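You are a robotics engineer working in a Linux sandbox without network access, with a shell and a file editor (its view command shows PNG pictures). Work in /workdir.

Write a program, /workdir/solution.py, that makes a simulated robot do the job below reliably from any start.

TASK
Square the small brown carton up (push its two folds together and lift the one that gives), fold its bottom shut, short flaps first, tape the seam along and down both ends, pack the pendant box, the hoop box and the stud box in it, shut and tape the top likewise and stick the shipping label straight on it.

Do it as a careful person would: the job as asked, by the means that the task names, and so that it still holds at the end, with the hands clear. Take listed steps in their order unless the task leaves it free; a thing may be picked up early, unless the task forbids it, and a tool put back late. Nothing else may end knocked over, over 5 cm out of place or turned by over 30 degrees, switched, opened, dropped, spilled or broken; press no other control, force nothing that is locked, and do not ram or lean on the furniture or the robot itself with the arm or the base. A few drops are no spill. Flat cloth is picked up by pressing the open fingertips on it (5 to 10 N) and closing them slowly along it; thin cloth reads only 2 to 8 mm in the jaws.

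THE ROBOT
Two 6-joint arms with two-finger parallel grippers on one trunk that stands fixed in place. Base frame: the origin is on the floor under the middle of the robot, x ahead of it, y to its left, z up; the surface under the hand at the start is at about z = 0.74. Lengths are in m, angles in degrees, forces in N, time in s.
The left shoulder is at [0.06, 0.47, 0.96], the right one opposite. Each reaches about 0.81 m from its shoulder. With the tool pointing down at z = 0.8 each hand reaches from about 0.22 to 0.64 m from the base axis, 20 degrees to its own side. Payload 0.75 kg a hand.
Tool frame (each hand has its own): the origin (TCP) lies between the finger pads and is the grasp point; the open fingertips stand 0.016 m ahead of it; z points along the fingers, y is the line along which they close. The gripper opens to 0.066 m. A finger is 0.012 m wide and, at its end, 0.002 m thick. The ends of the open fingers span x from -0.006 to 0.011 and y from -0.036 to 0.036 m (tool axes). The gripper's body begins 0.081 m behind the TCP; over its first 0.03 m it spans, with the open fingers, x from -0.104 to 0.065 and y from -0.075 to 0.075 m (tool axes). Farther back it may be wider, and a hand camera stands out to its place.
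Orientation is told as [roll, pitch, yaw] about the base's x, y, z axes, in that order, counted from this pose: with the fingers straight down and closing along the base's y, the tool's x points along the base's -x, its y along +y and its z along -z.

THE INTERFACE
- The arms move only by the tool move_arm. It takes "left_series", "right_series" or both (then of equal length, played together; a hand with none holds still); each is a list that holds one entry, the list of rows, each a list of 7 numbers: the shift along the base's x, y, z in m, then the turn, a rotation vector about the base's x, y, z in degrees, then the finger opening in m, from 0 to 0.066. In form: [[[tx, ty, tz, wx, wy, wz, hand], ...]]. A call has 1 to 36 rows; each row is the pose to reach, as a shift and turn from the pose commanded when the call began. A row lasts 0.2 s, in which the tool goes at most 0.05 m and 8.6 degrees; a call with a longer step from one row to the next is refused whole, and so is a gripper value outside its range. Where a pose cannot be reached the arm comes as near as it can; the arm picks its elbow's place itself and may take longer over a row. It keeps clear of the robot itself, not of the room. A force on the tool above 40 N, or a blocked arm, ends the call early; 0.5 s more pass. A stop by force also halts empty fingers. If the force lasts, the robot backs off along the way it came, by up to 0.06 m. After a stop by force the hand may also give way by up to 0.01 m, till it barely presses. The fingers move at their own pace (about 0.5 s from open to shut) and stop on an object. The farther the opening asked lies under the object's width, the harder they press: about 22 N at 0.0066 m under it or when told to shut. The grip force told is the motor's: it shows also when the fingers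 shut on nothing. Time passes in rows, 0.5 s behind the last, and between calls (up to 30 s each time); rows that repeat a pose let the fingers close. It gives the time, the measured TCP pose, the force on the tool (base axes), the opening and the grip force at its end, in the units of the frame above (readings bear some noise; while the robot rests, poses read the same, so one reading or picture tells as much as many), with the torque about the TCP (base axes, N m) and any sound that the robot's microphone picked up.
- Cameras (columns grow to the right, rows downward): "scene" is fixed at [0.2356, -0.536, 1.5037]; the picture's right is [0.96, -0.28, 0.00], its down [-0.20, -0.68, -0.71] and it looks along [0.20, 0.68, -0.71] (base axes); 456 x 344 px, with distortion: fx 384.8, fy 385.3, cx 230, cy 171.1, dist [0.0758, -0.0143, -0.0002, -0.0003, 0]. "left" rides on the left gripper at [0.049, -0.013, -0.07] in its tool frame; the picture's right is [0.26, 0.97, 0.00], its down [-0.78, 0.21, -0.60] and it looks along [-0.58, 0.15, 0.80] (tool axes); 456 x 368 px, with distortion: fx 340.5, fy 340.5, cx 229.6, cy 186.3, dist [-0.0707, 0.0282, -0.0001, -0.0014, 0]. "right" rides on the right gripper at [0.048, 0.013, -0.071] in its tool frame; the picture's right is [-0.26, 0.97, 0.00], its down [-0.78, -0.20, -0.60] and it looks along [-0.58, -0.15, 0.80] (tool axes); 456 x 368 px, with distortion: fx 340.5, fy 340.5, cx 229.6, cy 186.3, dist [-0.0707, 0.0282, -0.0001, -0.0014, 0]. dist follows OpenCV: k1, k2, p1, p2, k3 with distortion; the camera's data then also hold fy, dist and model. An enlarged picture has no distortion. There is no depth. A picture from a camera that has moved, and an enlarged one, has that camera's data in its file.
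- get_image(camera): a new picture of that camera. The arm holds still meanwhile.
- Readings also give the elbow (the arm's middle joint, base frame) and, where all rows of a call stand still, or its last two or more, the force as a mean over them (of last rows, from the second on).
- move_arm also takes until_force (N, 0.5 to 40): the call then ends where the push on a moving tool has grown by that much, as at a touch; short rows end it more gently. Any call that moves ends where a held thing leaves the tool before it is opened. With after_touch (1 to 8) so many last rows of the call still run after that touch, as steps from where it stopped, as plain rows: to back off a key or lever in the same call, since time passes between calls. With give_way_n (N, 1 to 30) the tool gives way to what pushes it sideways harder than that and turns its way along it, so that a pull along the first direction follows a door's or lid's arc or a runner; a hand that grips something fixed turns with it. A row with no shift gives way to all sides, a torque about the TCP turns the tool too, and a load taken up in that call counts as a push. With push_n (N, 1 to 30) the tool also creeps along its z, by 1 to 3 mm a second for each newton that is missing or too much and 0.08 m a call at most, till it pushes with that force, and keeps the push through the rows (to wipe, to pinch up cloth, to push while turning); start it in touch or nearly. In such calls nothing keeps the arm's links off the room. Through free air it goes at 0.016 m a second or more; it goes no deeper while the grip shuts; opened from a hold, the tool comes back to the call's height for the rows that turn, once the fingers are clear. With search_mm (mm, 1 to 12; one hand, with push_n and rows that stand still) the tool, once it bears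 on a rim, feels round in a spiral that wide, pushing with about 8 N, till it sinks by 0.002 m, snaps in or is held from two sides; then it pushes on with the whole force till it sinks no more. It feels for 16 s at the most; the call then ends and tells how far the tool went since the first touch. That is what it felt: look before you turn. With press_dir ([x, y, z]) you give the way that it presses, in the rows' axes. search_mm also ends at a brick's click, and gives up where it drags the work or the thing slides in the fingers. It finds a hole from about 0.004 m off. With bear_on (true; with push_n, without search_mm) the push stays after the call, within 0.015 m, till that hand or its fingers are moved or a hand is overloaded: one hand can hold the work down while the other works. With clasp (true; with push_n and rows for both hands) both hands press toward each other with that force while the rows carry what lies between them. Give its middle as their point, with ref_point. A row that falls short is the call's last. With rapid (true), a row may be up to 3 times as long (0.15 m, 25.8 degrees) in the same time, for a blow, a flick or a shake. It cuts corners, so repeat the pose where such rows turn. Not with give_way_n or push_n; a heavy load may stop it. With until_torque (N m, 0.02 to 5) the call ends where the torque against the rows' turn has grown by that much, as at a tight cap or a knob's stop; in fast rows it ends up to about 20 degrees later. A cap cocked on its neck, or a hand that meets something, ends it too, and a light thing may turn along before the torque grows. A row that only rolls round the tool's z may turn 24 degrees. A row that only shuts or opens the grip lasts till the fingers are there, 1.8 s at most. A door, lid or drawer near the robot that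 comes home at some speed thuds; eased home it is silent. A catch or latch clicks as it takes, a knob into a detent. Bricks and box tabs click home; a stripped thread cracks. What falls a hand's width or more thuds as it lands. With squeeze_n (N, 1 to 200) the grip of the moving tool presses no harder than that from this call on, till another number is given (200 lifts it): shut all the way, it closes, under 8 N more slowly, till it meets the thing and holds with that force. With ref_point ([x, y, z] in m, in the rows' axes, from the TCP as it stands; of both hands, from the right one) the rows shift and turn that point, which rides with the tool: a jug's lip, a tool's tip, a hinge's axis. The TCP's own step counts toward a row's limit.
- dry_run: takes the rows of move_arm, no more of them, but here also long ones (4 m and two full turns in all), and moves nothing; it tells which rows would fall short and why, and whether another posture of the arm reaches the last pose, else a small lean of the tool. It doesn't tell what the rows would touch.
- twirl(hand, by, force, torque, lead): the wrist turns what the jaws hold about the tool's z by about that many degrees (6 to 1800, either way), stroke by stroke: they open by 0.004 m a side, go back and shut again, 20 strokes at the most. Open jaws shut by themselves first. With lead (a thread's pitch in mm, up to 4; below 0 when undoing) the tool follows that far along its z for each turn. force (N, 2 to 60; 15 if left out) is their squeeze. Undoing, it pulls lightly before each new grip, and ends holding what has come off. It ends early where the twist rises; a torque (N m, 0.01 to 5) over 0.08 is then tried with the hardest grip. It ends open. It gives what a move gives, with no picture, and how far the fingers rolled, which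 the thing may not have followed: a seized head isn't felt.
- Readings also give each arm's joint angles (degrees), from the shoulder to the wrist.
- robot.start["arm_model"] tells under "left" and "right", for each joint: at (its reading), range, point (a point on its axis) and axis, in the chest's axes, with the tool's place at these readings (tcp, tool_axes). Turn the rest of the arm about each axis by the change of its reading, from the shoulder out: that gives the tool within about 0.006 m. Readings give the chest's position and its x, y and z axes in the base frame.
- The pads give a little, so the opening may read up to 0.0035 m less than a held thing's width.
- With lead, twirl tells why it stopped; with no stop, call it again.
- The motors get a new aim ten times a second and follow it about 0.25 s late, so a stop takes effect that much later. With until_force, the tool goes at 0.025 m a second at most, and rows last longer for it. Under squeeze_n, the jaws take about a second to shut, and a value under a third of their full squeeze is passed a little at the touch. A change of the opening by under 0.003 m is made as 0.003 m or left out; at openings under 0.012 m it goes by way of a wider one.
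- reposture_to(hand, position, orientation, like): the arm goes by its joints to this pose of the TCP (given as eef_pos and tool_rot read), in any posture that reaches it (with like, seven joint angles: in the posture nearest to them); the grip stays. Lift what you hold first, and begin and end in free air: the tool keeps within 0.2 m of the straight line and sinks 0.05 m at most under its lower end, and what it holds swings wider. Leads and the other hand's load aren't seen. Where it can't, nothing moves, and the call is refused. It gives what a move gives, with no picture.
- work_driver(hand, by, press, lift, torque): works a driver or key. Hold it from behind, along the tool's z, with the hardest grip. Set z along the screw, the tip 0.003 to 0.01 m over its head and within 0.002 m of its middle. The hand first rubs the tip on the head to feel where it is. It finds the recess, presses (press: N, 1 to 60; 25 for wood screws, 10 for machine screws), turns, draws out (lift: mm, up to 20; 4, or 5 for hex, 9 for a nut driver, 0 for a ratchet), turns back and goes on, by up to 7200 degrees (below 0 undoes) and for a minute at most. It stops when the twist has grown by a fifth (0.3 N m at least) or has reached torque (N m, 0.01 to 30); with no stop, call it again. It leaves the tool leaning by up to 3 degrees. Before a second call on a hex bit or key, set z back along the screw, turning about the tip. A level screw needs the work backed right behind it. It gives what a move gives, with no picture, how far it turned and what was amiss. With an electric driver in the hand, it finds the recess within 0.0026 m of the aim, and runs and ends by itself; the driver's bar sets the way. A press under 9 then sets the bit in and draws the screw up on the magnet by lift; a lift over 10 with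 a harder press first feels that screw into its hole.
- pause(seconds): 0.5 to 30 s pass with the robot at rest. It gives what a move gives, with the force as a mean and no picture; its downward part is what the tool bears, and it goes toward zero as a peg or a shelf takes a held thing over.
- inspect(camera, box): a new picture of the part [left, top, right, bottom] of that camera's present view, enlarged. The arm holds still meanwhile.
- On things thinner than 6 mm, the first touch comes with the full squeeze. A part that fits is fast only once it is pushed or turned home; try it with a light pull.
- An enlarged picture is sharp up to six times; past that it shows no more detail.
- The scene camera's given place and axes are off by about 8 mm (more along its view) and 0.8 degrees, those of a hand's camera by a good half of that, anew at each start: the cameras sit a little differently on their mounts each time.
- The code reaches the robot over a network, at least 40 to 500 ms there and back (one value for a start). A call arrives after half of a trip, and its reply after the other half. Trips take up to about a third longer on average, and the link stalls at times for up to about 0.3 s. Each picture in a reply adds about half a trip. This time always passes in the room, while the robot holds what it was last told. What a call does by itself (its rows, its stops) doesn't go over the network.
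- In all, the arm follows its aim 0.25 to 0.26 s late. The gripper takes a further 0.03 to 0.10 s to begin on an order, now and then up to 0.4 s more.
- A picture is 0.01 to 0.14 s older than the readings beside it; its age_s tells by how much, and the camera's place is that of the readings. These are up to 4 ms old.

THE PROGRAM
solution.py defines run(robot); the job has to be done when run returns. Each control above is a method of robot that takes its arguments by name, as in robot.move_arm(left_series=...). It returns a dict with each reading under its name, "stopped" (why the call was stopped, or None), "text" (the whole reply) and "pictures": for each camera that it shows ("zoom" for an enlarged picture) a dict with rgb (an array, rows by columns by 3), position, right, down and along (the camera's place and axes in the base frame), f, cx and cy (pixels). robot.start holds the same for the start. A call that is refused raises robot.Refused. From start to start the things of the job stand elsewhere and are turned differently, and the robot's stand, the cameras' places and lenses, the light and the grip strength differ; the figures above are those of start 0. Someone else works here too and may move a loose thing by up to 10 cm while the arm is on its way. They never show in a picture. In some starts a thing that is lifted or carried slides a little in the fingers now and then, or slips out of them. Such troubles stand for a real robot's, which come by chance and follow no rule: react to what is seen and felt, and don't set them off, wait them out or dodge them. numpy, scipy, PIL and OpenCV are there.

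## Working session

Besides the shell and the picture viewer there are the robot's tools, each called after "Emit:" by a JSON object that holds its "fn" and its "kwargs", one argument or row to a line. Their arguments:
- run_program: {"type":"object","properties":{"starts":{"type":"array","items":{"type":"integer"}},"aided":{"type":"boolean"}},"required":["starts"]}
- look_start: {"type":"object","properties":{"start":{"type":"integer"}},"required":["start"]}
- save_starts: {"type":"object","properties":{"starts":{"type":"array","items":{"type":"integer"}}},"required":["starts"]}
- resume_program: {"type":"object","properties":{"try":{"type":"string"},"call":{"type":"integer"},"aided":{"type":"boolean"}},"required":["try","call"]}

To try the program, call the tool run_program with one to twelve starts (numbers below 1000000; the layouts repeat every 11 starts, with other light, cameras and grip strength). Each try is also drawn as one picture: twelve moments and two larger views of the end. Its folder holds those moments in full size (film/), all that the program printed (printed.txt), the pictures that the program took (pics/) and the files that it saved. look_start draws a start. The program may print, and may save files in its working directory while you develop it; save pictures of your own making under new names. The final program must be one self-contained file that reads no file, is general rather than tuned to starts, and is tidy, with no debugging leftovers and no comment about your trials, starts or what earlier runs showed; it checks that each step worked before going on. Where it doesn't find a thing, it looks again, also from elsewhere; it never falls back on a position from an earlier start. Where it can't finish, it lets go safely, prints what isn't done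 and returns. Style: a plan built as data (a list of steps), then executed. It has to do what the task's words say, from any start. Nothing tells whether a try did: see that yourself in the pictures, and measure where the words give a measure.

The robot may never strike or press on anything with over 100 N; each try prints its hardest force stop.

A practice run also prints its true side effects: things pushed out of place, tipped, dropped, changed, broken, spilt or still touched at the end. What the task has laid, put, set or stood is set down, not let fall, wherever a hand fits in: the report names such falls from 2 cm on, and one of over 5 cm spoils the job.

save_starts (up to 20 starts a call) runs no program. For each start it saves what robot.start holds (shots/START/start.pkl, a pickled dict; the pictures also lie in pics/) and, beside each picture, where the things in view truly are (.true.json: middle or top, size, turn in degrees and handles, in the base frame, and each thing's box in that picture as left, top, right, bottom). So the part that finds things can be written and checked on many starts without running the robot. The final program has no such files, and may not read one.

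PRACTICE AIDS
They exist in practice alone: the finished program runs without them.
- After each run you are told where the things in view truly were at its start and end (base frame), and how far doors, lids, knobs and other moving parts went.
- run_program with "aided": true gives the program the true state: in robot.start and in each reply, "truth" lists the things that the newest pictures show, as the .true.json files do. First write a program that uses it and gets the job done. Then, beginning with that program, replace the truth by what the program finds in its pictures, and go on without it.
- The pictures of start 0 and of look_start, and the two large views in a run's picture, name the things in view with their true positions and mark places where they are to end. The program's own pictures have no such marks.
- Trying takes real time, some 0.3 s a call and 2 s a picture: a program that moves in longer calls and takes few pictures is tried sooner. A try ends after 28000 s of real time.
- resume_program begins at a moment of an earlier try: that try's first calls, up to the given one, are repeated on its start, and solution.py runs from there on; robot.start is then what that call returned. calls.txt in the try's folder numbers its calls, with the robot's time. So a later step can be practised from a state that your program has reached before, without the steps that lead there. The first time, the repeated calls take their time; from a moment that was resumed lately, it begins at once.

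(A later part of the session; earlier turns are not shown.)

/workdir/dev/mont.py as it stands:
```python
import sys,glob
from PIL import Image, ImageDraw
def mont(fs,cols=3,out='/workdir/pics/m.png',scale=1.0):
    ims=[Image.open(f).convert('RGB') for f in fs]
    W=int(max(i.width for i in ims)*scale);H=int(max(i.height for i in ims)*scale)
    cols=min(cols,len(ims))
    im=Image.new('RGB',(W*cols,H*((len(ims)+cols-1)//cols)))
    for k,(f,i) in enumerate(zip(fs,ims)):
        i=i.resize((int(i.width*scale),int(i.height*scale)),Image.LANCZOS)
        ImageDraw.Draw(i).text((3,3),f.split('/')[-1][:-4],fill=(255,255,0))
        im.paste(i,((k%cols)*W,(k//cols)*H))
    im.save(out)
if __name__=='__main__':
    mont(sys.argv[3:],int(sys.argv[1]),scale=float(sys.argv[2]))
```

View /workdir/pics/m.png

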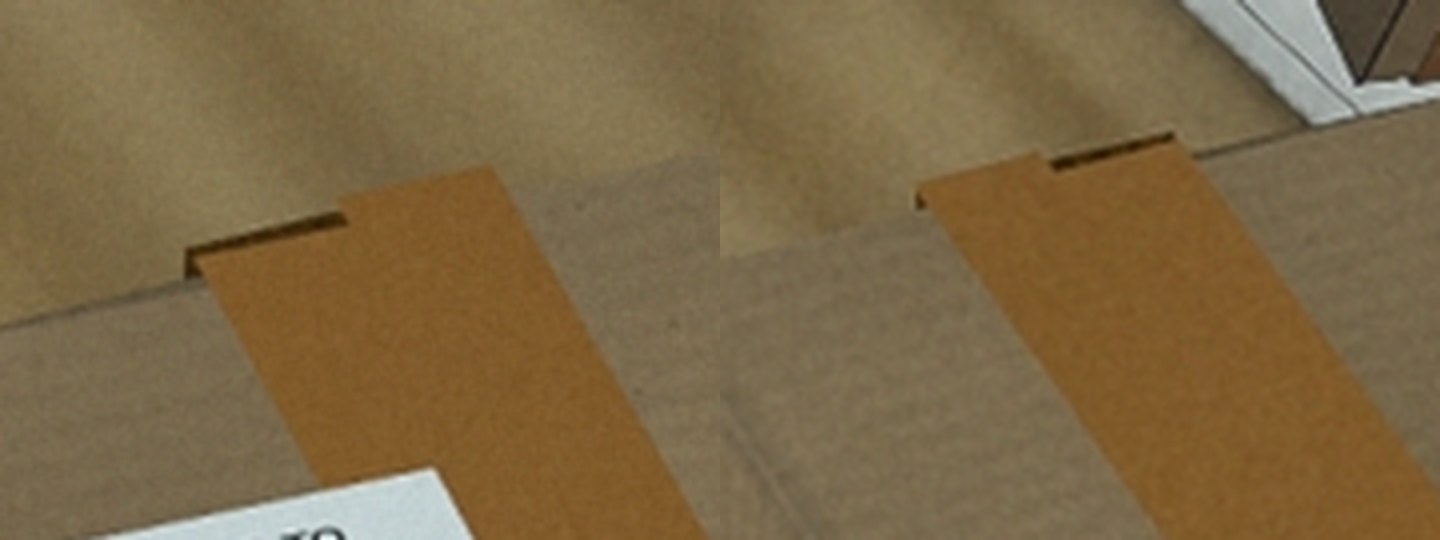

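View /workdir/runs/131_start1017/film.png

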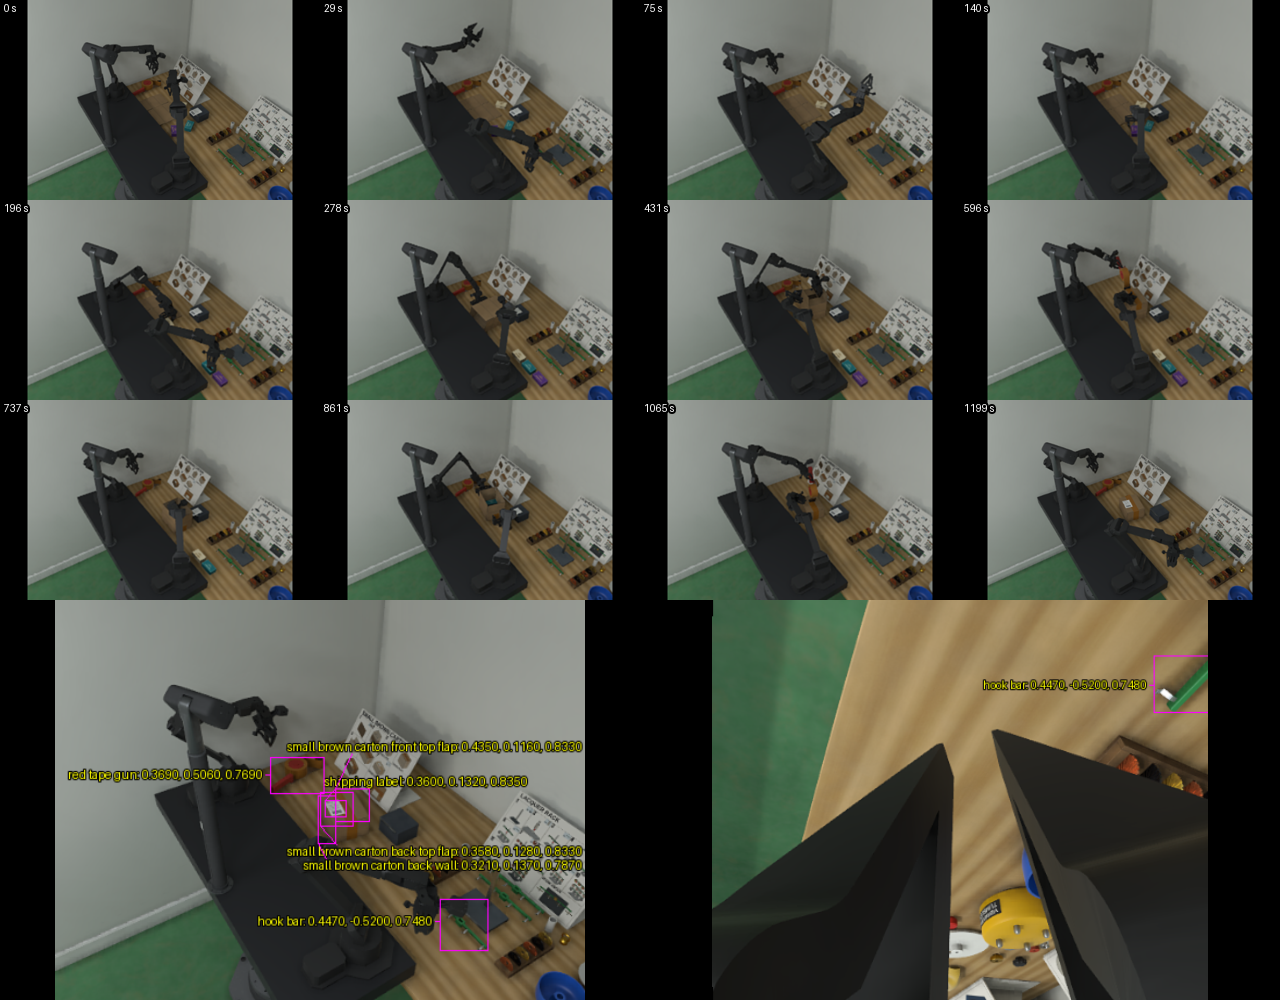

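Emit:
{"fn": "run_program", "kwargs": {
  "starts": [1018,1019,1020,1021,1022,1023]
}}

```text
start 1018: the program ran to its end; ended at 1203 s after 804 calls; force stops 0; side effects: none; picture: runs/132_start1018/film.png
truly, at the start (base frame, m): small brown carton middle [0.503, 0.249, 0.742], turned -84.0 degrees; pendant box middle [0.326, -0.148, 0.757], turned -89.0 degrees; small brown carton inside top [0.464, 0.245, 0.818], turned -84.0 degrees; hoop box middle [0.521, -0.03, 0.757], turned 5.0 degrees; stud box middle [0.41, -0.189, 0.757], turned -104.0 degrees; shipping label middle [0.622, -0.084, 0.815], turned -106.0 degrees; small brown carton left bottom flap middle [0.421, 0.266, 0.748], turned to 0.0 degrees (shut 90.0, open 0.0); small brown carton front bottom flap middle [0.42, 0.241, 0.742], turned to 0.0 degrees (shut 90.0, open 0.0); small brown carton back bottom flap middle [0.434, 0.091, 0.751], turned to 0.0 degrees (shut 90.0, open 0.0); small brown carton left wall middle [0.501, 0.274, 0.748], turned to 2.0 degrees (shut 90.0, open 0.0); small brown carton right bottom flap middle [0.441, 0.067, 0.744], turned to -0.0 degrees (shut 90.0, open 0.0); small brown carton back wall middle [0.518, 0.099, 0.751], turned to 178.0 degrees (shut 90.0, open 0.0); black fan pendant middle [0.555, -0.315, 0.77], turned -90.0 degrees; gold fan pendant middle [0.591, -0.315, 0.77], turned -90.0 degrees; small brown carton left top flap middle [0.58, 0.281, 0.748], turned to 0.0 degrees (shut 90.0, open 0.0); small brown carton front top flap middle [0.587, 0.257, 0.742], turned to 0.0 degrees (shut 90.0, open 0.0)
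truly, at the end (base frame, m): small brown carton middle [0.473, 0.117, 0.787], turned -99.0 degrees; shipping label middle [0.359, 0.135, 0.835], turned -9.0 degrees; red tape gun middle [0.45, 0.508, 0.769], turned 16.0 degrees; small brown carton left wall middle [0.413, 0.229, 0.787], turned to 89.6 degrees (shut 90.0, open 0.0); small brown carton left top flap middle [0.407, 0.192, 0.829], turned to 90.0 degrees (shut 90.0, open 0.0); small brown carton back top flap middle [0.359, 0.134, 0.833], turned to 90.3 degrees (shut 90.0, open 0.0); small brown carton back wall middle [0.321, 0.141, 0.787], turned to 90.4 degrees (shut 90.0, open 0.0); small brown carton front top flap middle [0.435, 0.123, 0.833], turned to 90.2 degrees (shut 90.0, open 0.0)
truly, parts that move: small brown carton left bottom flap turns from 90 (shut) to 0 (open) degrees: 0 at the start, 0 to 95.3 on the way, 89.7 at the end; small brown carton front bottom flap turns from 90 (shut) to 0 (open) degrees: 0 at the start, -0.7 to 90.3 on the way, 90 at the end; small brown carton back bottom flap turns from 90 (shut) to 0 (open) degrees: 0 at the start, 0 to 90.3 on the way, 90 at the end; small brown carton left wall turns from 90 (shut) to 0 (open) degrees: 2 at the start, 2 to 135 on the way, 89.6 at the end; small brown carton right bottom flap turns from 90 (shut) to 0 (open) degrees: -0 at the start, -0 to 95.5 on the way, 89.7 at the end; small brown carton back wall turns from 90 (shut) to 0 (open) degrees: 178 at the start, 45 to 178 on the way, 90.4 at the end; small brown carton left top flap turns from 90 (shut) to 0 (open) degrees: 0 at the start, 0 to 94.4 on the way, 90 at the end; small brown carton front top flap turns from 90 (shut) to 0 (open) degrees: 0 at the start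, -1.1 to 90.3 on the way, 90.2 at the end

start 1019: the program ran to its end; ended at 1473 s after 889 calls; force stops 0; side effects: none; picture: runs/132_start1019/film.png
truly, at the start (base frame, m): pendant box middle [0.26, -0.044, 0.757], turned 0.0 degrees; small brown carton inside top [0.33, 0.275, 0.818], turned -90.0 degrees; hoop box middle [0.549, 0.082, 0.757], turned -180.0 degrees; stud box middle [0.413, -0.146, 0.757], turned 34.0 degrees; shipping label middle [0.563, -0.05, 0.815], turned -90.0 degrees; small brown carton right wall middle [0.37, 0.1, 0.744], turned to 2.0 degrees (shut 90.0, open 0.0); small brown carton back wall middle [0.37, 0.125, 0.751], turned to 178.0 degrees (shut 90.0, open 0.0); small brown carton back bottom flap middle [0.286, 0.125, 0.751], turned to 0.0 degrees (shut 90.0, open 0.0); small brown carton right top flap middle [0.45, 0.1, 0.744], turned to -0.0 degrees (shut 90.0, open 0.0); small brown carton back top flap middle [0.454, 0.125, 0.751], turned to 0.0 degrees (shut 90.0, open 0.0); small brown carton left wall middle [0.37, 0.3, 0.748], turned to 2.0 degrees (shut 90.0, open 0.0); small brown carton left bottom flap middle [0.29, 0.3, 0.748], turned to 0.0 degrees (shut 90.0, open 0.0); small brown carton front bottom flap middle [0.286, 0.275, 0.742], turned to 0.0 degrees (shut 90.0, open 0.0); label feeder middle [0.601, -0.05, 0.777], turned -90.0 degrees; small brown carton left top flap middle [0.45, 0.3, 0.748], turned to 0.0 degrees (shut 90.0, open 0.0); small brown carton front top flap middle [0.454, 0.275, 0.742], turned to 0.0 degrees (shut 90.0, open 0.0)
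truly, at the end (base frame, m): small brown carton middle [0.467, 0.118, 0.787], turned -103.0 degrees; shipping label middle [0.355, 0.14, 0.835], turned -13.0 degrees; red tape gun middle [0.414, 0.507, 0.769], turned 17.0 degrees; small brown carton left wall middle [0.414, 0.231, 0.787], turned to 87.4 degrees (shut 90.0, open 0.0); small brown carton left top flap middle [0.407, 0.194, 0.829], turned to 90.0 degrees (shut 90.0, open 0.0); small brown carton back top flap middle [0.353, 0.138, 0.833], turned to 90.3 degrees (shut 90.0, open 0.0); small brown carton back wall middle [0.316, 0.146, 0.787], turned to 92.6 degrees (shut 90.0, open 0.0); hook bar middle [0.497, -0.52, 0.748], turned -90.0 degrees; small brown carton front top flap middle [0.43, 0.127, 0.833], turned to 90.2 degrees (shut 90.0, open 0.0)
truly, parts that move: small brown carton right wall turns from 90 (shut) to 0 (open) degrees: 2 at the start, 2 to 135 on the way, 87.4 at the end; small brown carton back wall turns from 90 (shut) to 0 (open) degrees: 178 at the start, 45 to 178 on the way, 92.6 at the end; small brown carton back bottom flap turns from 90 (shut) to 0 (open) degrees: 0 at the start, 0 to 90.3 on the way, 90 at the end; small brown carton right top flap turns from 90 (shut) to 0 (open) degrees: -0 at the start, -0 to 95.2 on the way, 90 at the end; small brown carton back top flap turns from 90 (shut) to 0 (open) degrees: 0 at the start, -1.1 to 90.3 on the way, 90.3 at the end; small brown carton left wall turns from 90 (shut) to 0 (open) degrees: 2 at the start, 2 to 135 on the way, 87.4 at the end; small brown carton left bottom flap turns from 90 (shut) to 0 (open) degrees: 0 at the start, -0.1 to 97 on the way, 89.7 at the end; small brown carton front bottom flap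 turns from 90 (shut) to 0 (open) degrees: 0 at the start, 0 to 90.3 on the way, 90 at the end
lift_fold: stopped in row 20 (right hand): the arm was blocked (hand on something outside); the commanded pose is now the measured one

start 1020: the program ran to its end; ended at 1382 s after 860 calls; force stops 0; side effects: none; picture: runs/132_start1020/film.png
truly, at the start (base frame, m): small brown carton middle [0.394, 0.352, 0.742], turned -97.0 degrees; pendant box middle [0.268, 0.061, 0.757], turned 78.0 degrees; small brown carton inside top [0.355, 0.357, 0.818], turned -97.0 degrees; hoop box middle [0.376, -0.038, 0.757], turned 11.0 degrees; stud box middle [0.581, 0.184, 0.757], turned -147.0 degrees; shipping label middle [0.581, 0.043, 0.815], turned -86.0 degrees; small brown carton right bottom flap middle [0.295, 0.188, 0.744], turned to -0.0 degrees (shut 90.0, open 0.0); small brown carton right wall middle [0.374, 0.178, 0.744], turned to 2.0 degrees (shut 90.0, open 0.0); small brown carton back bottom flap middle [0.294, 0.213, 0.751], turned to 0.0 degrees (shut 90.0, open 0.0); small brown carton back wall middle [0.377, 0.203, 0.751], turned to 178.0 degrees (shut 90.0, open 0.0); small brown carton right top flap middle [0.453, 0.169, 0.744], turned to -0.0 degrees (shut 90.0, open 0.0); small brown carton left bottom flap middle [0.318, 0.386, 0.748], turned to 0.0 degrees (shut 90.0, open 0.0); small brown carton front bottom flap middle [0.311, 0.362, 0.742], turned to 0.0 degrees (shut 90.0, open 0.0); small brown carton back top flap middle [0.46, 0.193, 0.751], turned to 0.0 degrees (shut 90.0, open 0.0); small brown carton left wall middle [0.397, 0.377, 0.748], turned to 2.0 degrees (shut 90.0, open 0.0); black fan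 pendant middle [0.505, -0.165, 0.77], turned -90.0 degrees
truly, at the end (base frame, m): small brown carton middle [0.419, 0.179, 0.787], turned -91.0 degrees; shipping label middle [0.299, 0.18, 0.835], turned -1.0 degrees; small brown carton left top flap middle [0.345, 0.241, 0.829], turned to 89.8 degrees (shut 90.0, open 0.0); small brown carton left wall middle [0.344, 0.279, 0.787], turned to 87.5 degrees (shut 90.0, open 0.0); small brown carton back top flap middle [0.304, 0.175, 0.833], turned to 90.1 degrees (shut 90.0, open 0.0); red tape gun middle [0.413, 0.652, 0.769], turned 12.0 degrees; small brown carton front top flap middle [0.381, 0.18, 0.833], turned to 90.1 degrees (shut 90.0, open 0.0); small brown carton back wall middle [0.266, 0.175, 0.787], turned to 92.5 degrees (shut 90.0, open 0.0); small brown carton right top flap middle [0.34, 0.114, 0.829], turned to 89.8 degrees (shut 90.0, open 0.0)
truly, parts that move: small brown carton right bottom flap turns from 90 (shut) to 0 (open) degrees: -0 at the start, -0 to 93.2 on the way, 89.7 at the end; small brown carton right wall turns from 90 (shut) to 0 (open) degrees: 2 at the start, 2 to 135 on the way, 87.5 at the end; small brown carton back bottom flap turns from 90 (shut) to 0 (open) degrees: 0 at the start, -1.3 to 90.3 on the way, 90 at the end; small brown carton back wall turns from 90 (shut) to 0 (open) degrees: 178 at the start, 45 to 178 on the way, 92.5 at the end; small brown carton right top flap turns from 90 (shut) to 0 (open) degrees: -0 at the start, -0 to 94.3 on the way, 89.8 at the end; small brown carton left bottom flap turns from 90 (shut) to 0 (open) degrees: 0 at the start, 0 to 93.3 on the way, 89.7 at the end; small brown carton front bottom flap turns from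 90 (shut) to 0 (open) degrees: 0 at the start, -1.6 to 90.3 on the way, 90 at the end; small brown carton back top flap turns from 90 (shut) to 0 (open) degrees: 0 at the start, -1.1 to 90.3 on the way, 90.1 at the end

start 1021: the program ran to its end; ended at 825 s after 537 calls; force stops 2, the hardest at 41 N; side effects: none; picture: runs/132_start1021/film.png
truly, at the start (base frame, m): pendant box middle [0.392, 0.043, 0.757], turned -158.0 degrees; small brown carton inside top [0.349, 0.346, 0.819], turned -92.0 degrees; hoop box middle [0.362, -0.093, 0.757], turned 152.0 degrees; stud box middle [0.539, -0.011, 0.757], turned 48.0 degrees; shipping label middle [0.658, 0.084, 0.815], turned -90.0 degrees; small brown carton right bottom flap middle [0.304, 0.172, 0.744], turned to -0.0 degrees (shut 90.0, open 0.0); small brown carton back bottom flap middle [0.301, 0.197, 0.751], turned to 0.0 degrees (shut 90.0, open 0.0); small brown carton right wall middle [0.384, 0.169, 0.744], turned to 2.0 degrees (shut 90.0, open 0.0); small brown carton back wall middle [0.385, 0.195, 0.751], turned to 178.0 degrees (shut 90.0, open 0.0); small brown carton left wall middle [0.389, 0.37, 0.748], turned to 2.0 degrees (shut 90.0, open 0.0); small brown carton left top flap middle [0.469, 0.368, 0.748], turned to 0.0 degrees (shut 90.0, open 0.0); small brown carton left bottom flap middle [0.31, 0.372, 0.748], turned to 0.0 degrees (shut 90.0, open 0.0); small brown carton front top flap middle [0.473, 0.342, 0.742], turned to -0.0 degrees (shut 90.0, open 0.0); small brown carton front bottom flap middle [0.305, 0.347, 0.742], turned to -0.0 degrees (shut 90.0, open 0.0); small brown carton back top flap middle [0.469, 0.193, 0.751], turned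 to 0.0 degrees (shut 90.0, open 0.0); black fan pendant middle [0.555, -0.215, 0.77], turned -90.0 degrees
truly, at the end (base frame, m): small brown carton middle [0.318, 0.352, 0.742], turned -51.0 degrees; hoop box middle [0.323, -0.601, 0.757], turned 90.0 degrees; stud box middle [0.325, -0.384, 0.757], turned 90.0 degrees; shipping label middle [0.658, 0.084, 0.815], turned -91.0 degrees; small brown carton back wall middle [0.318, 0.353, 0.895], turned to 89.7 degrees (shut 90.0, open 0.0); small brown carton back top flap middle [0.383, 0.406, 0.896], turned to -1.0 degrees (shut 90.0, open 0.0); small brown carton left wall middle [0.254, 0.431, 0.819], turned to 90.3 degrees (shut 90.0, open 0.0); small brown carton left top flap middle [0.316, 0.481, 0.819], turned to 1.2 degrees (shut 90.0, open 0.0); small brown carton left bottom flap middle [0.243, 0.374, 0.819], turned to 86.2 degrees (shut 90.0, open 0.0); small brown carton back bottom flap middle [0.258, 0.304, 0.875], turned to 32.5 degrees (shut 90.0, open 0.0); small brown carton right bottom flap middle [0.325, 0.276, 0.818], turned to 87.0 degrees (shut 90.0, open 0.0); small brown carton front bottom flap middle [0.263, 0.307, 0.769], turned to 46.6 degrees (shut 90.0, open 0.0); small brown carton right wall middle [0.383, 0.274, 0.819], turned to 90.3 degrees (shut 90.0, open 0.0); small brown carton right top flap middle [0.444, 0.325, 0.818], turned to 1.5 degrees (shut 90.0, open 0.0); red tape gun middle [0.541, 0.233, 0.789], turned 179.0 degrees
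truly, parts that move: small brown carton right bottom flap turns from 90 (shut) to 0 (open) degrees: -0 at the start, -0 to 93.5 on the way, 87 at the end; small brown carton back bottom flap turns from 90 (shut) to 0 (open) degrees: 0 at the start, 0 to 68.5 on the way, 32.5 at the end; small brown carton right wall turns from 90 (shut) to 0 (open) degrees: 2 at the start, 2 to 135 on the way, 90.3 at the end; small brown carton back wall turns from 90 (shut) to 0 (open) degrees: 178 at the start, 45 to 178 on the way, 89.7 at the end; small brown carton left wall turns from 90 (shut) to 0 (open) degrees: 2 at the start, 2 to 135 on the way, 90.3 at the end; small brown carton left top flap turns from 90 (shut) to 0 (open) degrees: 0 at the start, 0 to 1.2 on the way, 1.2 at the end; small brown carton left bottom flap turns from 90 (shut) to 0 (open) degrees: 0 at the start, 0 to 93.4 on the way, 86.2 at the end; small brown carton front top flap turns from 90 (shut) to 0 (open) degrees: -0 at the start, -0.3 to 18.4 on the way, 7.4 at the end
run_tape: the tape gun has slipped out of the hand
place_for_taping: the carton is not to be seen
place_for_taping: the carton is not to be seen
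place_for_taping: the carton is not to be seen
Not done: tape the bottom; put the tape gun back; turn the carton over; pack the pendant box; pack the hoop box; pack the stud box; fold the top shut; tape the top; put the tape gun back; take the label; stick the label on

start 1022: the program ran to its end; ended at 913 s after 523 calls; force stops 0; side effects: none; picture: runs/132_start1022/film.png
truly, at the start (base frame, m): pendant box middle [0.347, 0.066, 0.757], turned 19.0 degrees; small brown carton inside top [0.286, 0.181, 0.819], turned 8.0 degrees; hoop box middle [0.242, -0.11, 0.757], turned -96.0 degrees; stud box middle [0.395, -0.042, 0.757], turned -25.0 degrees; shipping label middle [0.57, -0.018, 0.815], turned -106.0 degrees; small brown carton back top flap middle [0.416, 0.324, 0.751], turned to 0.0 degrees (shut 90.0, open 0.0); small brown carton back wall middle [0.428, 0.241, 0.751], turned to 178.0 degrees (shut 90.0, open 0.0); leaflet middle [0.687, 0.31, 0.873], turned -95.0 degrees; red tape gun middle [0.354, 0.504, 0.769], turned 10.0 degrees; small brown carton back bottom flap middle [0.44, 0.159, 0.751], turned to 0.0 degrees (shut 90.0, open 0.0); small brown carton front top flap middle [0.268, 0.303, 0.742], turned to -0.0 degrees (shut 90.0, open 0.0); small brown carton left top flap middle [0.244, 0.295, 0.748], turned to 0.0 degrees (shut 90.0, open 0.0); black fan pendant middle [0.455, -0.315, 0.77], turned -90.0 degrees; small brown carton left wall middle [0.255, 0.216, 0.748], turned to 2.0 degrees (shut 90.0, open 0.0); small brown carton front bottom flap middle [0.292, 0.137, 0.742], turned to -0.0 degrees (shut 90.0, open 0.0); small brown carton left bottom flap middle [0.266, 0.137, 0.748], turned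 to 0.0 degrees (shut 90.0, open 0.0)
truly, at the end (base frame, m): small brown carton middle [0.444, -0.028, 0.787], turned -92.0 degrees; pendant box middle [0.383, -0.099, 0.764], turned -2.0 degrees; small brown carton inside top [0.367, -0.024, 0.748], turned -92.0 degrees; hoop box middle [0.225, -0.662, 0.757], turned -89.0 degrees; shipping label middle [0.57, -0.018, 0.815], turned -106.0 degrees; red tape gun middle [0.365, 0.509, 0.769], turned 17.0 degrees; hook bar middle [0.447, -0.52, 0.748], turned -90.0 degrees; small brown carton left top flap middle [0.371, 0.074, 0.867], turned to 0.0 degrees (shut 90.0, open 0.0)
truly, parts that move: small brown carton back top flap turns from 90 (shut) to 0 (open) degrees: 0 at the start, -0.2 to 3.8 on the way, 0.8 at the end; small brown carton back wall turns from 90 (shut) to 0 (open) degrees: 178 at the start, 45 to 178 on the way, 92.6 at the end; small brown carton back bottom flap turns from 90 (shut) to 0 (open) degrees: 0 at the start, 0 to 90.3 on the way, 90 at the end; small brown carton front top flap turns from 90 (shut) to 0 (open) degrees: -0 at the start, -1.4 to 3.1 on the way, 0.4 at the end; small brown carton left top flap turns from 90 (shut) to 0 (open) degrees: 0 at the start, 0 to 0 on the way, 0 at the end; small brown carton left wall turns from 90 (shut) to 0 (open) degrees: 2 at the start, 2 to 135 on the way, 87.4 at the end; small brown carton front bottom flap turns from 90 (shut) to 0 (open) degrees: -0 at the start, -0 to 90.3 on the way, 90.1 at the end; small brown carton left bottom flap turns from 90 (shut) to 0 (open) degrees: 0 at the start, 0 to 96 on the way, 89.8 at the end
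pack: the hoop box is not in the hand
pack: no hand gets at the hoop box
pack: no hand gets at the hoop box
pack: no hand gets at the hoop box
Not done: pack the hoop box; pack the stud box; fold the top shut; tape the top; put the tape gun back; take the label; stick the label on

start 1023: the program ran to its end; ended at 1142 s after 808 calls; force stops 0; side effects: none; picture: runs/132_start1023/film.png
truly, at the start (base frame, m): pendant box middle [0.341, -0.163, 0.757], turned 95.0 degrees; small brown carton inside top [0.482, 0.287, 0.818], turned -123.0 degrees; hoop box middle [0.337, -0.034, 0.757], turned -151.0 degrees; stud box middle [0.439, -0.151, 0.757], turned 72.0 degrees; shipping label middle [0.536, -0.062, 0.815], turned -85.0 degrees; small brown carton back bottom flap middle [0.364, 0.185, 0.751], turned to 0.0 degrees (shut 90.0, open 0.0); small brown carton back wall middle [0.434, 0.14, 0.751], turned to 178.0 degrees (shut 90.0, open 0.0); small brown carton right wall middle [0.421, 0.119, 0.744], turned to 2.0 degrees (shut 90.0, open 0.0); small brown carton back top flap middle [0.505, 0.095, 0.751], turned to 0.0 degrees (shut 90.0, open 0.0); small brown carton front bottom flap middle [0.445, 0.311, 0.742], turned to 0.0 degrees (shut 90.0, open 0.0); small brown carton right top flap middle [0.488, 0.075, 0.744], turned to -0.0 degrees (shut 90.0, open 0.0); small brown carton left bottom flap middle [0.462, 0.33, 0.748], turned to 0.0 degrees (shut 90.0, open 0.0); small brown carton left wall middle [0.529, 0.287, 0.748], turned to 2.0 degrees (shut 90.0, open 0.0); label feeder middle [0.574, -0.058, 0.777], turned -85.0 degrees; small brown carton front top flap middle [0.586, 0.221, 0.742], turned to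 0.0 degrees (shut 90.0, open 0.0); small brown carton left top flap middle [0.596, 0.244, 0.748], turned to 0.0 degrees (shut 90.0, open 0.0)
truly, at the end (base frame, m): small brown carton middle [0.459, 0.106, 0.787], turned -101.0 degrees; shipping label middle [0.345, 0.127, 0.835], turned -11.0 degrees; red tape gun middle [0.454, 0.506, 0.769], turned 15.0 degrees; small brown carton left wall middle [0.403, 0.22, 0.787], turned to 89.4 degrees (shut 90.0, open 0.0); small brown carton left top flap middle [0.396, 0.182, 0.829], turned to 89.9 degrees (shut 90.0, open 0.0); small brown carton back top flap middle [0.345, 0.126, 0.833], turned to 90.2 degrees (shut 90.0, open 0.0); small brown carton back wall middle [0.308, 0.134, 0.787], turned to 90.6 degrees (shut 90.0, open 0.0); small brown carton front top flap middle [0.421, 0.113, 0.833], turned to 90.2 degrees (shut 90.0, open 0.0)
truly, parts that move: small brown carton back bottom flap turns from 90 (shut) to 0 (open) degrees: 0 at the start, -0.1 to 90.3 on the way, 90 at the end; small brown carton back wall turns from 90 (shut) to 0 (open) degrees: 178 at the start, 45 to 178 on the way, 90.6 at the end; small brown carton right wall turns from 90 (shut) to 0 (open) degrees: 2 at the start, 2 to 135 on the way, 89.4 at the end; small brown carton back top flap turns from 90 (shut) to 0 (open) degrees: 0 at the start, -2.1 to 90.3 on the way, 90.2 at the end; small brown carton front bottom flap turns from 90 (shut) to 0 (open) degrees: 0 at the start, 0 to 90.3 on the way, 90 at the end; small brown carton right top flap turns from 90 (shut) to 0 (open) degrees: -0 at the start, -0 to 95.4 on the way, 89.9 at the end; small brown carton left bottom flap turns from 90 (shut) to 0 (open) degrees: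 0 at the start, 0 to 96.9 on the way, 89.7 at the end; small brown carton left wall turns from 90 (shut) to 0 (open) degrees: 2 at the start, 2 to 135 on the way, 89.4 at the end
```

View /workdir/runs/132_start1021/film.png

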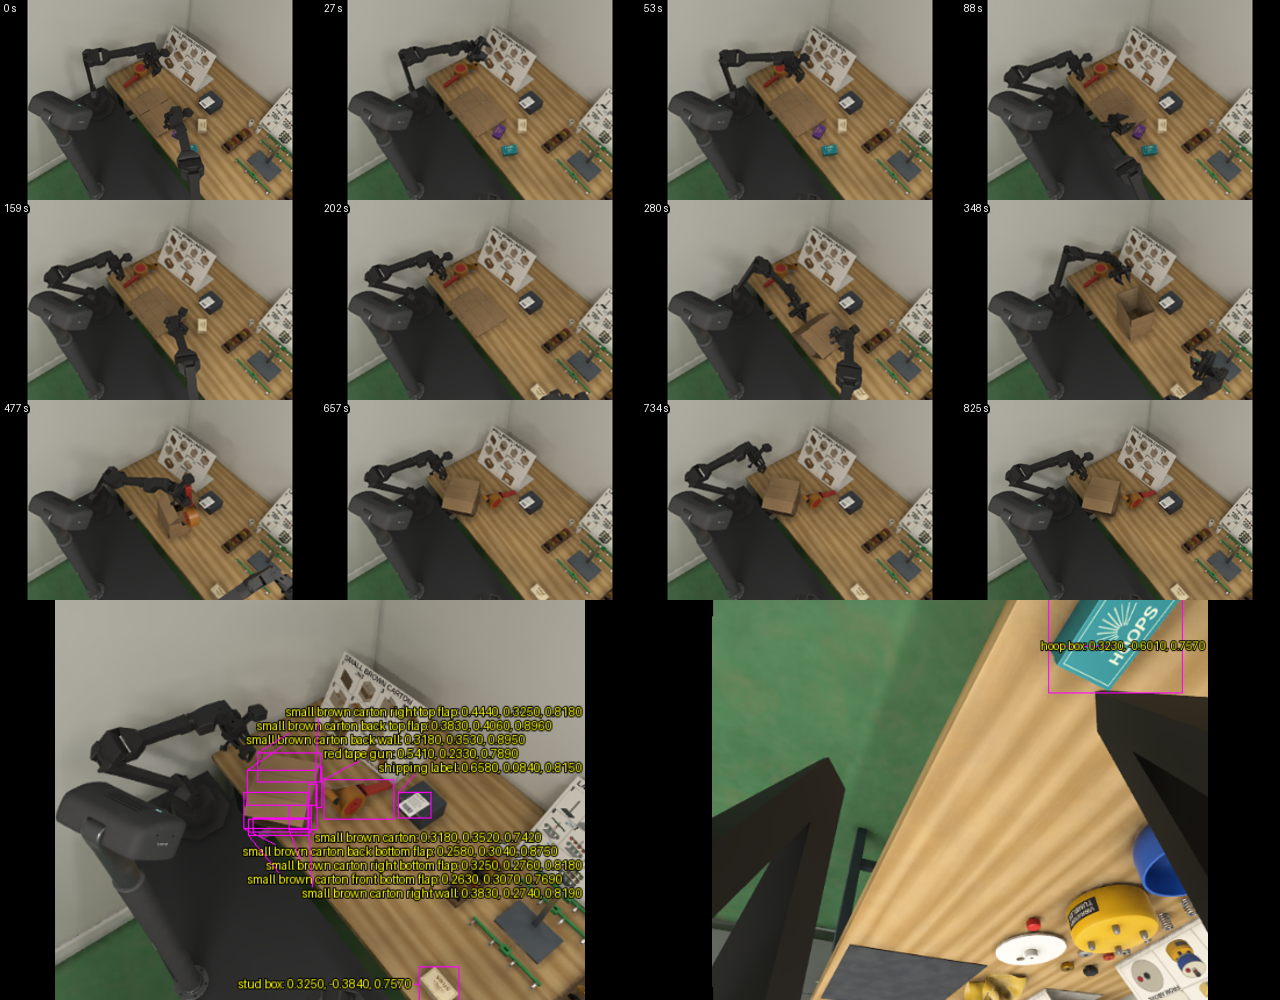

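```bash
cd /workdir && cp solution.py dev/solution_131.py
awk '{print $1,$2,$4}' runs/132_start1021/calls.txt | sed -n 335,440p | awk '{printf "%s:%s:%s ",$1,int($2),substr($3,1,3)}'; echo; ls runs/132_start1021/pics/*.png | awk -F/ '{print $4}' | tail -45 | tr '\n' ' '
```

```text
335:482:rep 336:484:rep 337:485:mov 338:485:mov 339:486:mov 340:487:mov 341:491:mov 342:493:mov 343:494:rep 344:495:mov 345:496:mov 346:497:mov 347:498:mov 348:502:mov 349:504:mov 350:505:rep 351:506:mov 352:507:mov 353:508:mov 354:508:mov 355:512:mov 356:512:ins 357:512:get 358:516:mov 359:517:mov 360:518:mov 361:519:mov 362:521:mov 363:522:mov 364:523:mov 365:525:mov 366:527:mov 367:529:mov 368:530:mov 369:531:mov 370:532:mov 371:534:mov 372:537:mov 373:539:mov 374:541:mov 375:543:rep 376:545:rep 377:546:rep 378:551:mov 379:552:mov 380:553:mov 381:555:rep 382:556:rep 383:558:rep 384:560:rep 385:562:rep 386:562:ins 387:564:ins 388:565:mov 389:567:rep 390:567:get 391:569:rep 392:570:mov 393:572:rep 394:574:rep 395:574:get 396:576:rep 397:578:rep 398:582:ins 399:584:rep 400:584:get 401:586:rep 402:587:rep 403:589:rep 404:589:get 405:591:rep 406:593:rep 407:598:ins 408:600:rep 409:601:get 410:603:rep 411:605:rep 412:607:rep 413:607:get 414:609:rep 415:611:rep 416:619:rep 417:619:get 418:621:rep 419:621:get 420:623:rep 421:623:get 422:625:rep 423:626:rep 424:626:get 425:628:rep 426:628:get 427:629:rep 428:629:get 429:631:rep 430:631:get 431:633:rep 432:635:rep 433:636:rep 434:647:mov 435:649:mov 436:650:rep 437:651:rep 438:651:ins 439:653:ins 440:655:rep 
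448_right.png 452_zoom.png 454_left.png 458_right.png 462_left.png 464_left.png 467_left.png 470_right.png 472_right.png 474_right.png 476_right.png 484_zoom.png 485_zoom.png 487_left.png 492_right.png 495_zoom.png 497_left.png 501_right.png 504_zoom.png 506_left.png 511_right.png 515_left.png 517_left.png 519_left.png 522_right.png 524_right.png 526_right.png 528_right.png 537_zoom.png 538_zoom.png 540_left.png 544_right.png 547_zoom.png 549_left.png 553_right.png 556_zoom.png 559_left.png 563_right.png 567_left.png 569_left.png 571_left.png 574_right.png 576_right.png 578_right.png 580_right.png 
```

```bash
cd /workdir && awk '{print $1,$2,$4}' runs/132_start1021/calls.txt | sed -n 215,334p | awk '{printf "%s:%s:%s ",$1,int($2),substr($3,1,3)}'; echo; cd runs/132_start1021/pics; ls *.png | awk -F_ '$1>235 && $1<420' | tr '\n' ' '; cd /workdir; python3 dev/mont.py 5 0.85 $(ls runs/132_start1021/pics/*.png | awk -F/ '{split($4,a,"_"); if (a[1]>275 && a[1]<412) print}' | tail -15)
```

```text
215:307:rep 216:309:rep 217:309:ins 218:310:rep 219:311:rep 220:312:mov 221:313:mov 222:314:mov 223:315:mov 224:322:mov 225:324:mov 226:326:mov 227:327:mov 228:328:mov 229:328:ins 230:330:rep 231:332:rep 232:334:rep 233:336:rep 234:336:ins 235:339:mov 236:341:rep 237:343:rep 238:344:rep 239:345:mov 240:347:rep 241:349:rep 242:350:ins 243:350:get 244:350:get 245:352:rep 246:352:rep 247:354:mov 248:359:mov 249:360:mov 250:362:mov 251:363:mov 252:364:mov 253:366:mov 254:367:mov 255:367:ins 256:367:get 257:367:get 258:370:mov 259:371:rep 260:373:rep 261:374:rep 262:375:mov 263:376:mov 264:377:mov 265:380:mov 266:382:mov 267:383:mov 268:384:ins 269:384:get 270:386:mov 271:388:rep 272:390:rep 273:391:rep 274:392:rep 275:393:mov 276:398:mov 277:398:ins 278:398:get 279:400:mov 280:401:mov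 281:403:mov 282:404:mov 283:405:mov 284:405:ins 285:405:get 286:407:rep 287:408:rep 288:409:rep 289:410:mov 290:411:mov 291:413:mov 292:414:mov 293:416:mov 294:417:mov 295:419:mov 296:422:mov 297:423:mov 298:425:rep 299:428:rep 300:429:rep 301:431:rep 302:432:rep 303:432:ins 304:436:mov 305:438:rep 306:439:rep 307:441:rep 308:441:ins 309:442:rep 310:443:mov 311:444:mov 312:445:mov 313:445:mov 314:447:mov 315:449:mov 316:453:mov 317:454:mov 318:456:rep 319:458:rep 320:459:rep 321:459:get 322:461:ins 323:461:mov 324:463:rep 325:464:rep 326:465:get 327:468:rep 328:470:rep 329:471:mov 330:471:ins 331:473:mov 332:477:rep 333:479:rep 334:481:rep 
240_zoom.png 249_zoom.png 263_zoom.png 268_zoom.png 277_zoom.png 278_left.png 279_right.png 291_zoom.png 292_left.png 293_right.png 304_zoom.png 305_right.png 314_zoom.png 315_right.png 321_zoom.png 322_right.png 342_zoom.png 347_zoom.png 361_left.png 362_zoom.png 366_right.png 370_zoom.png 398_zoom.png 399_right.png 
```

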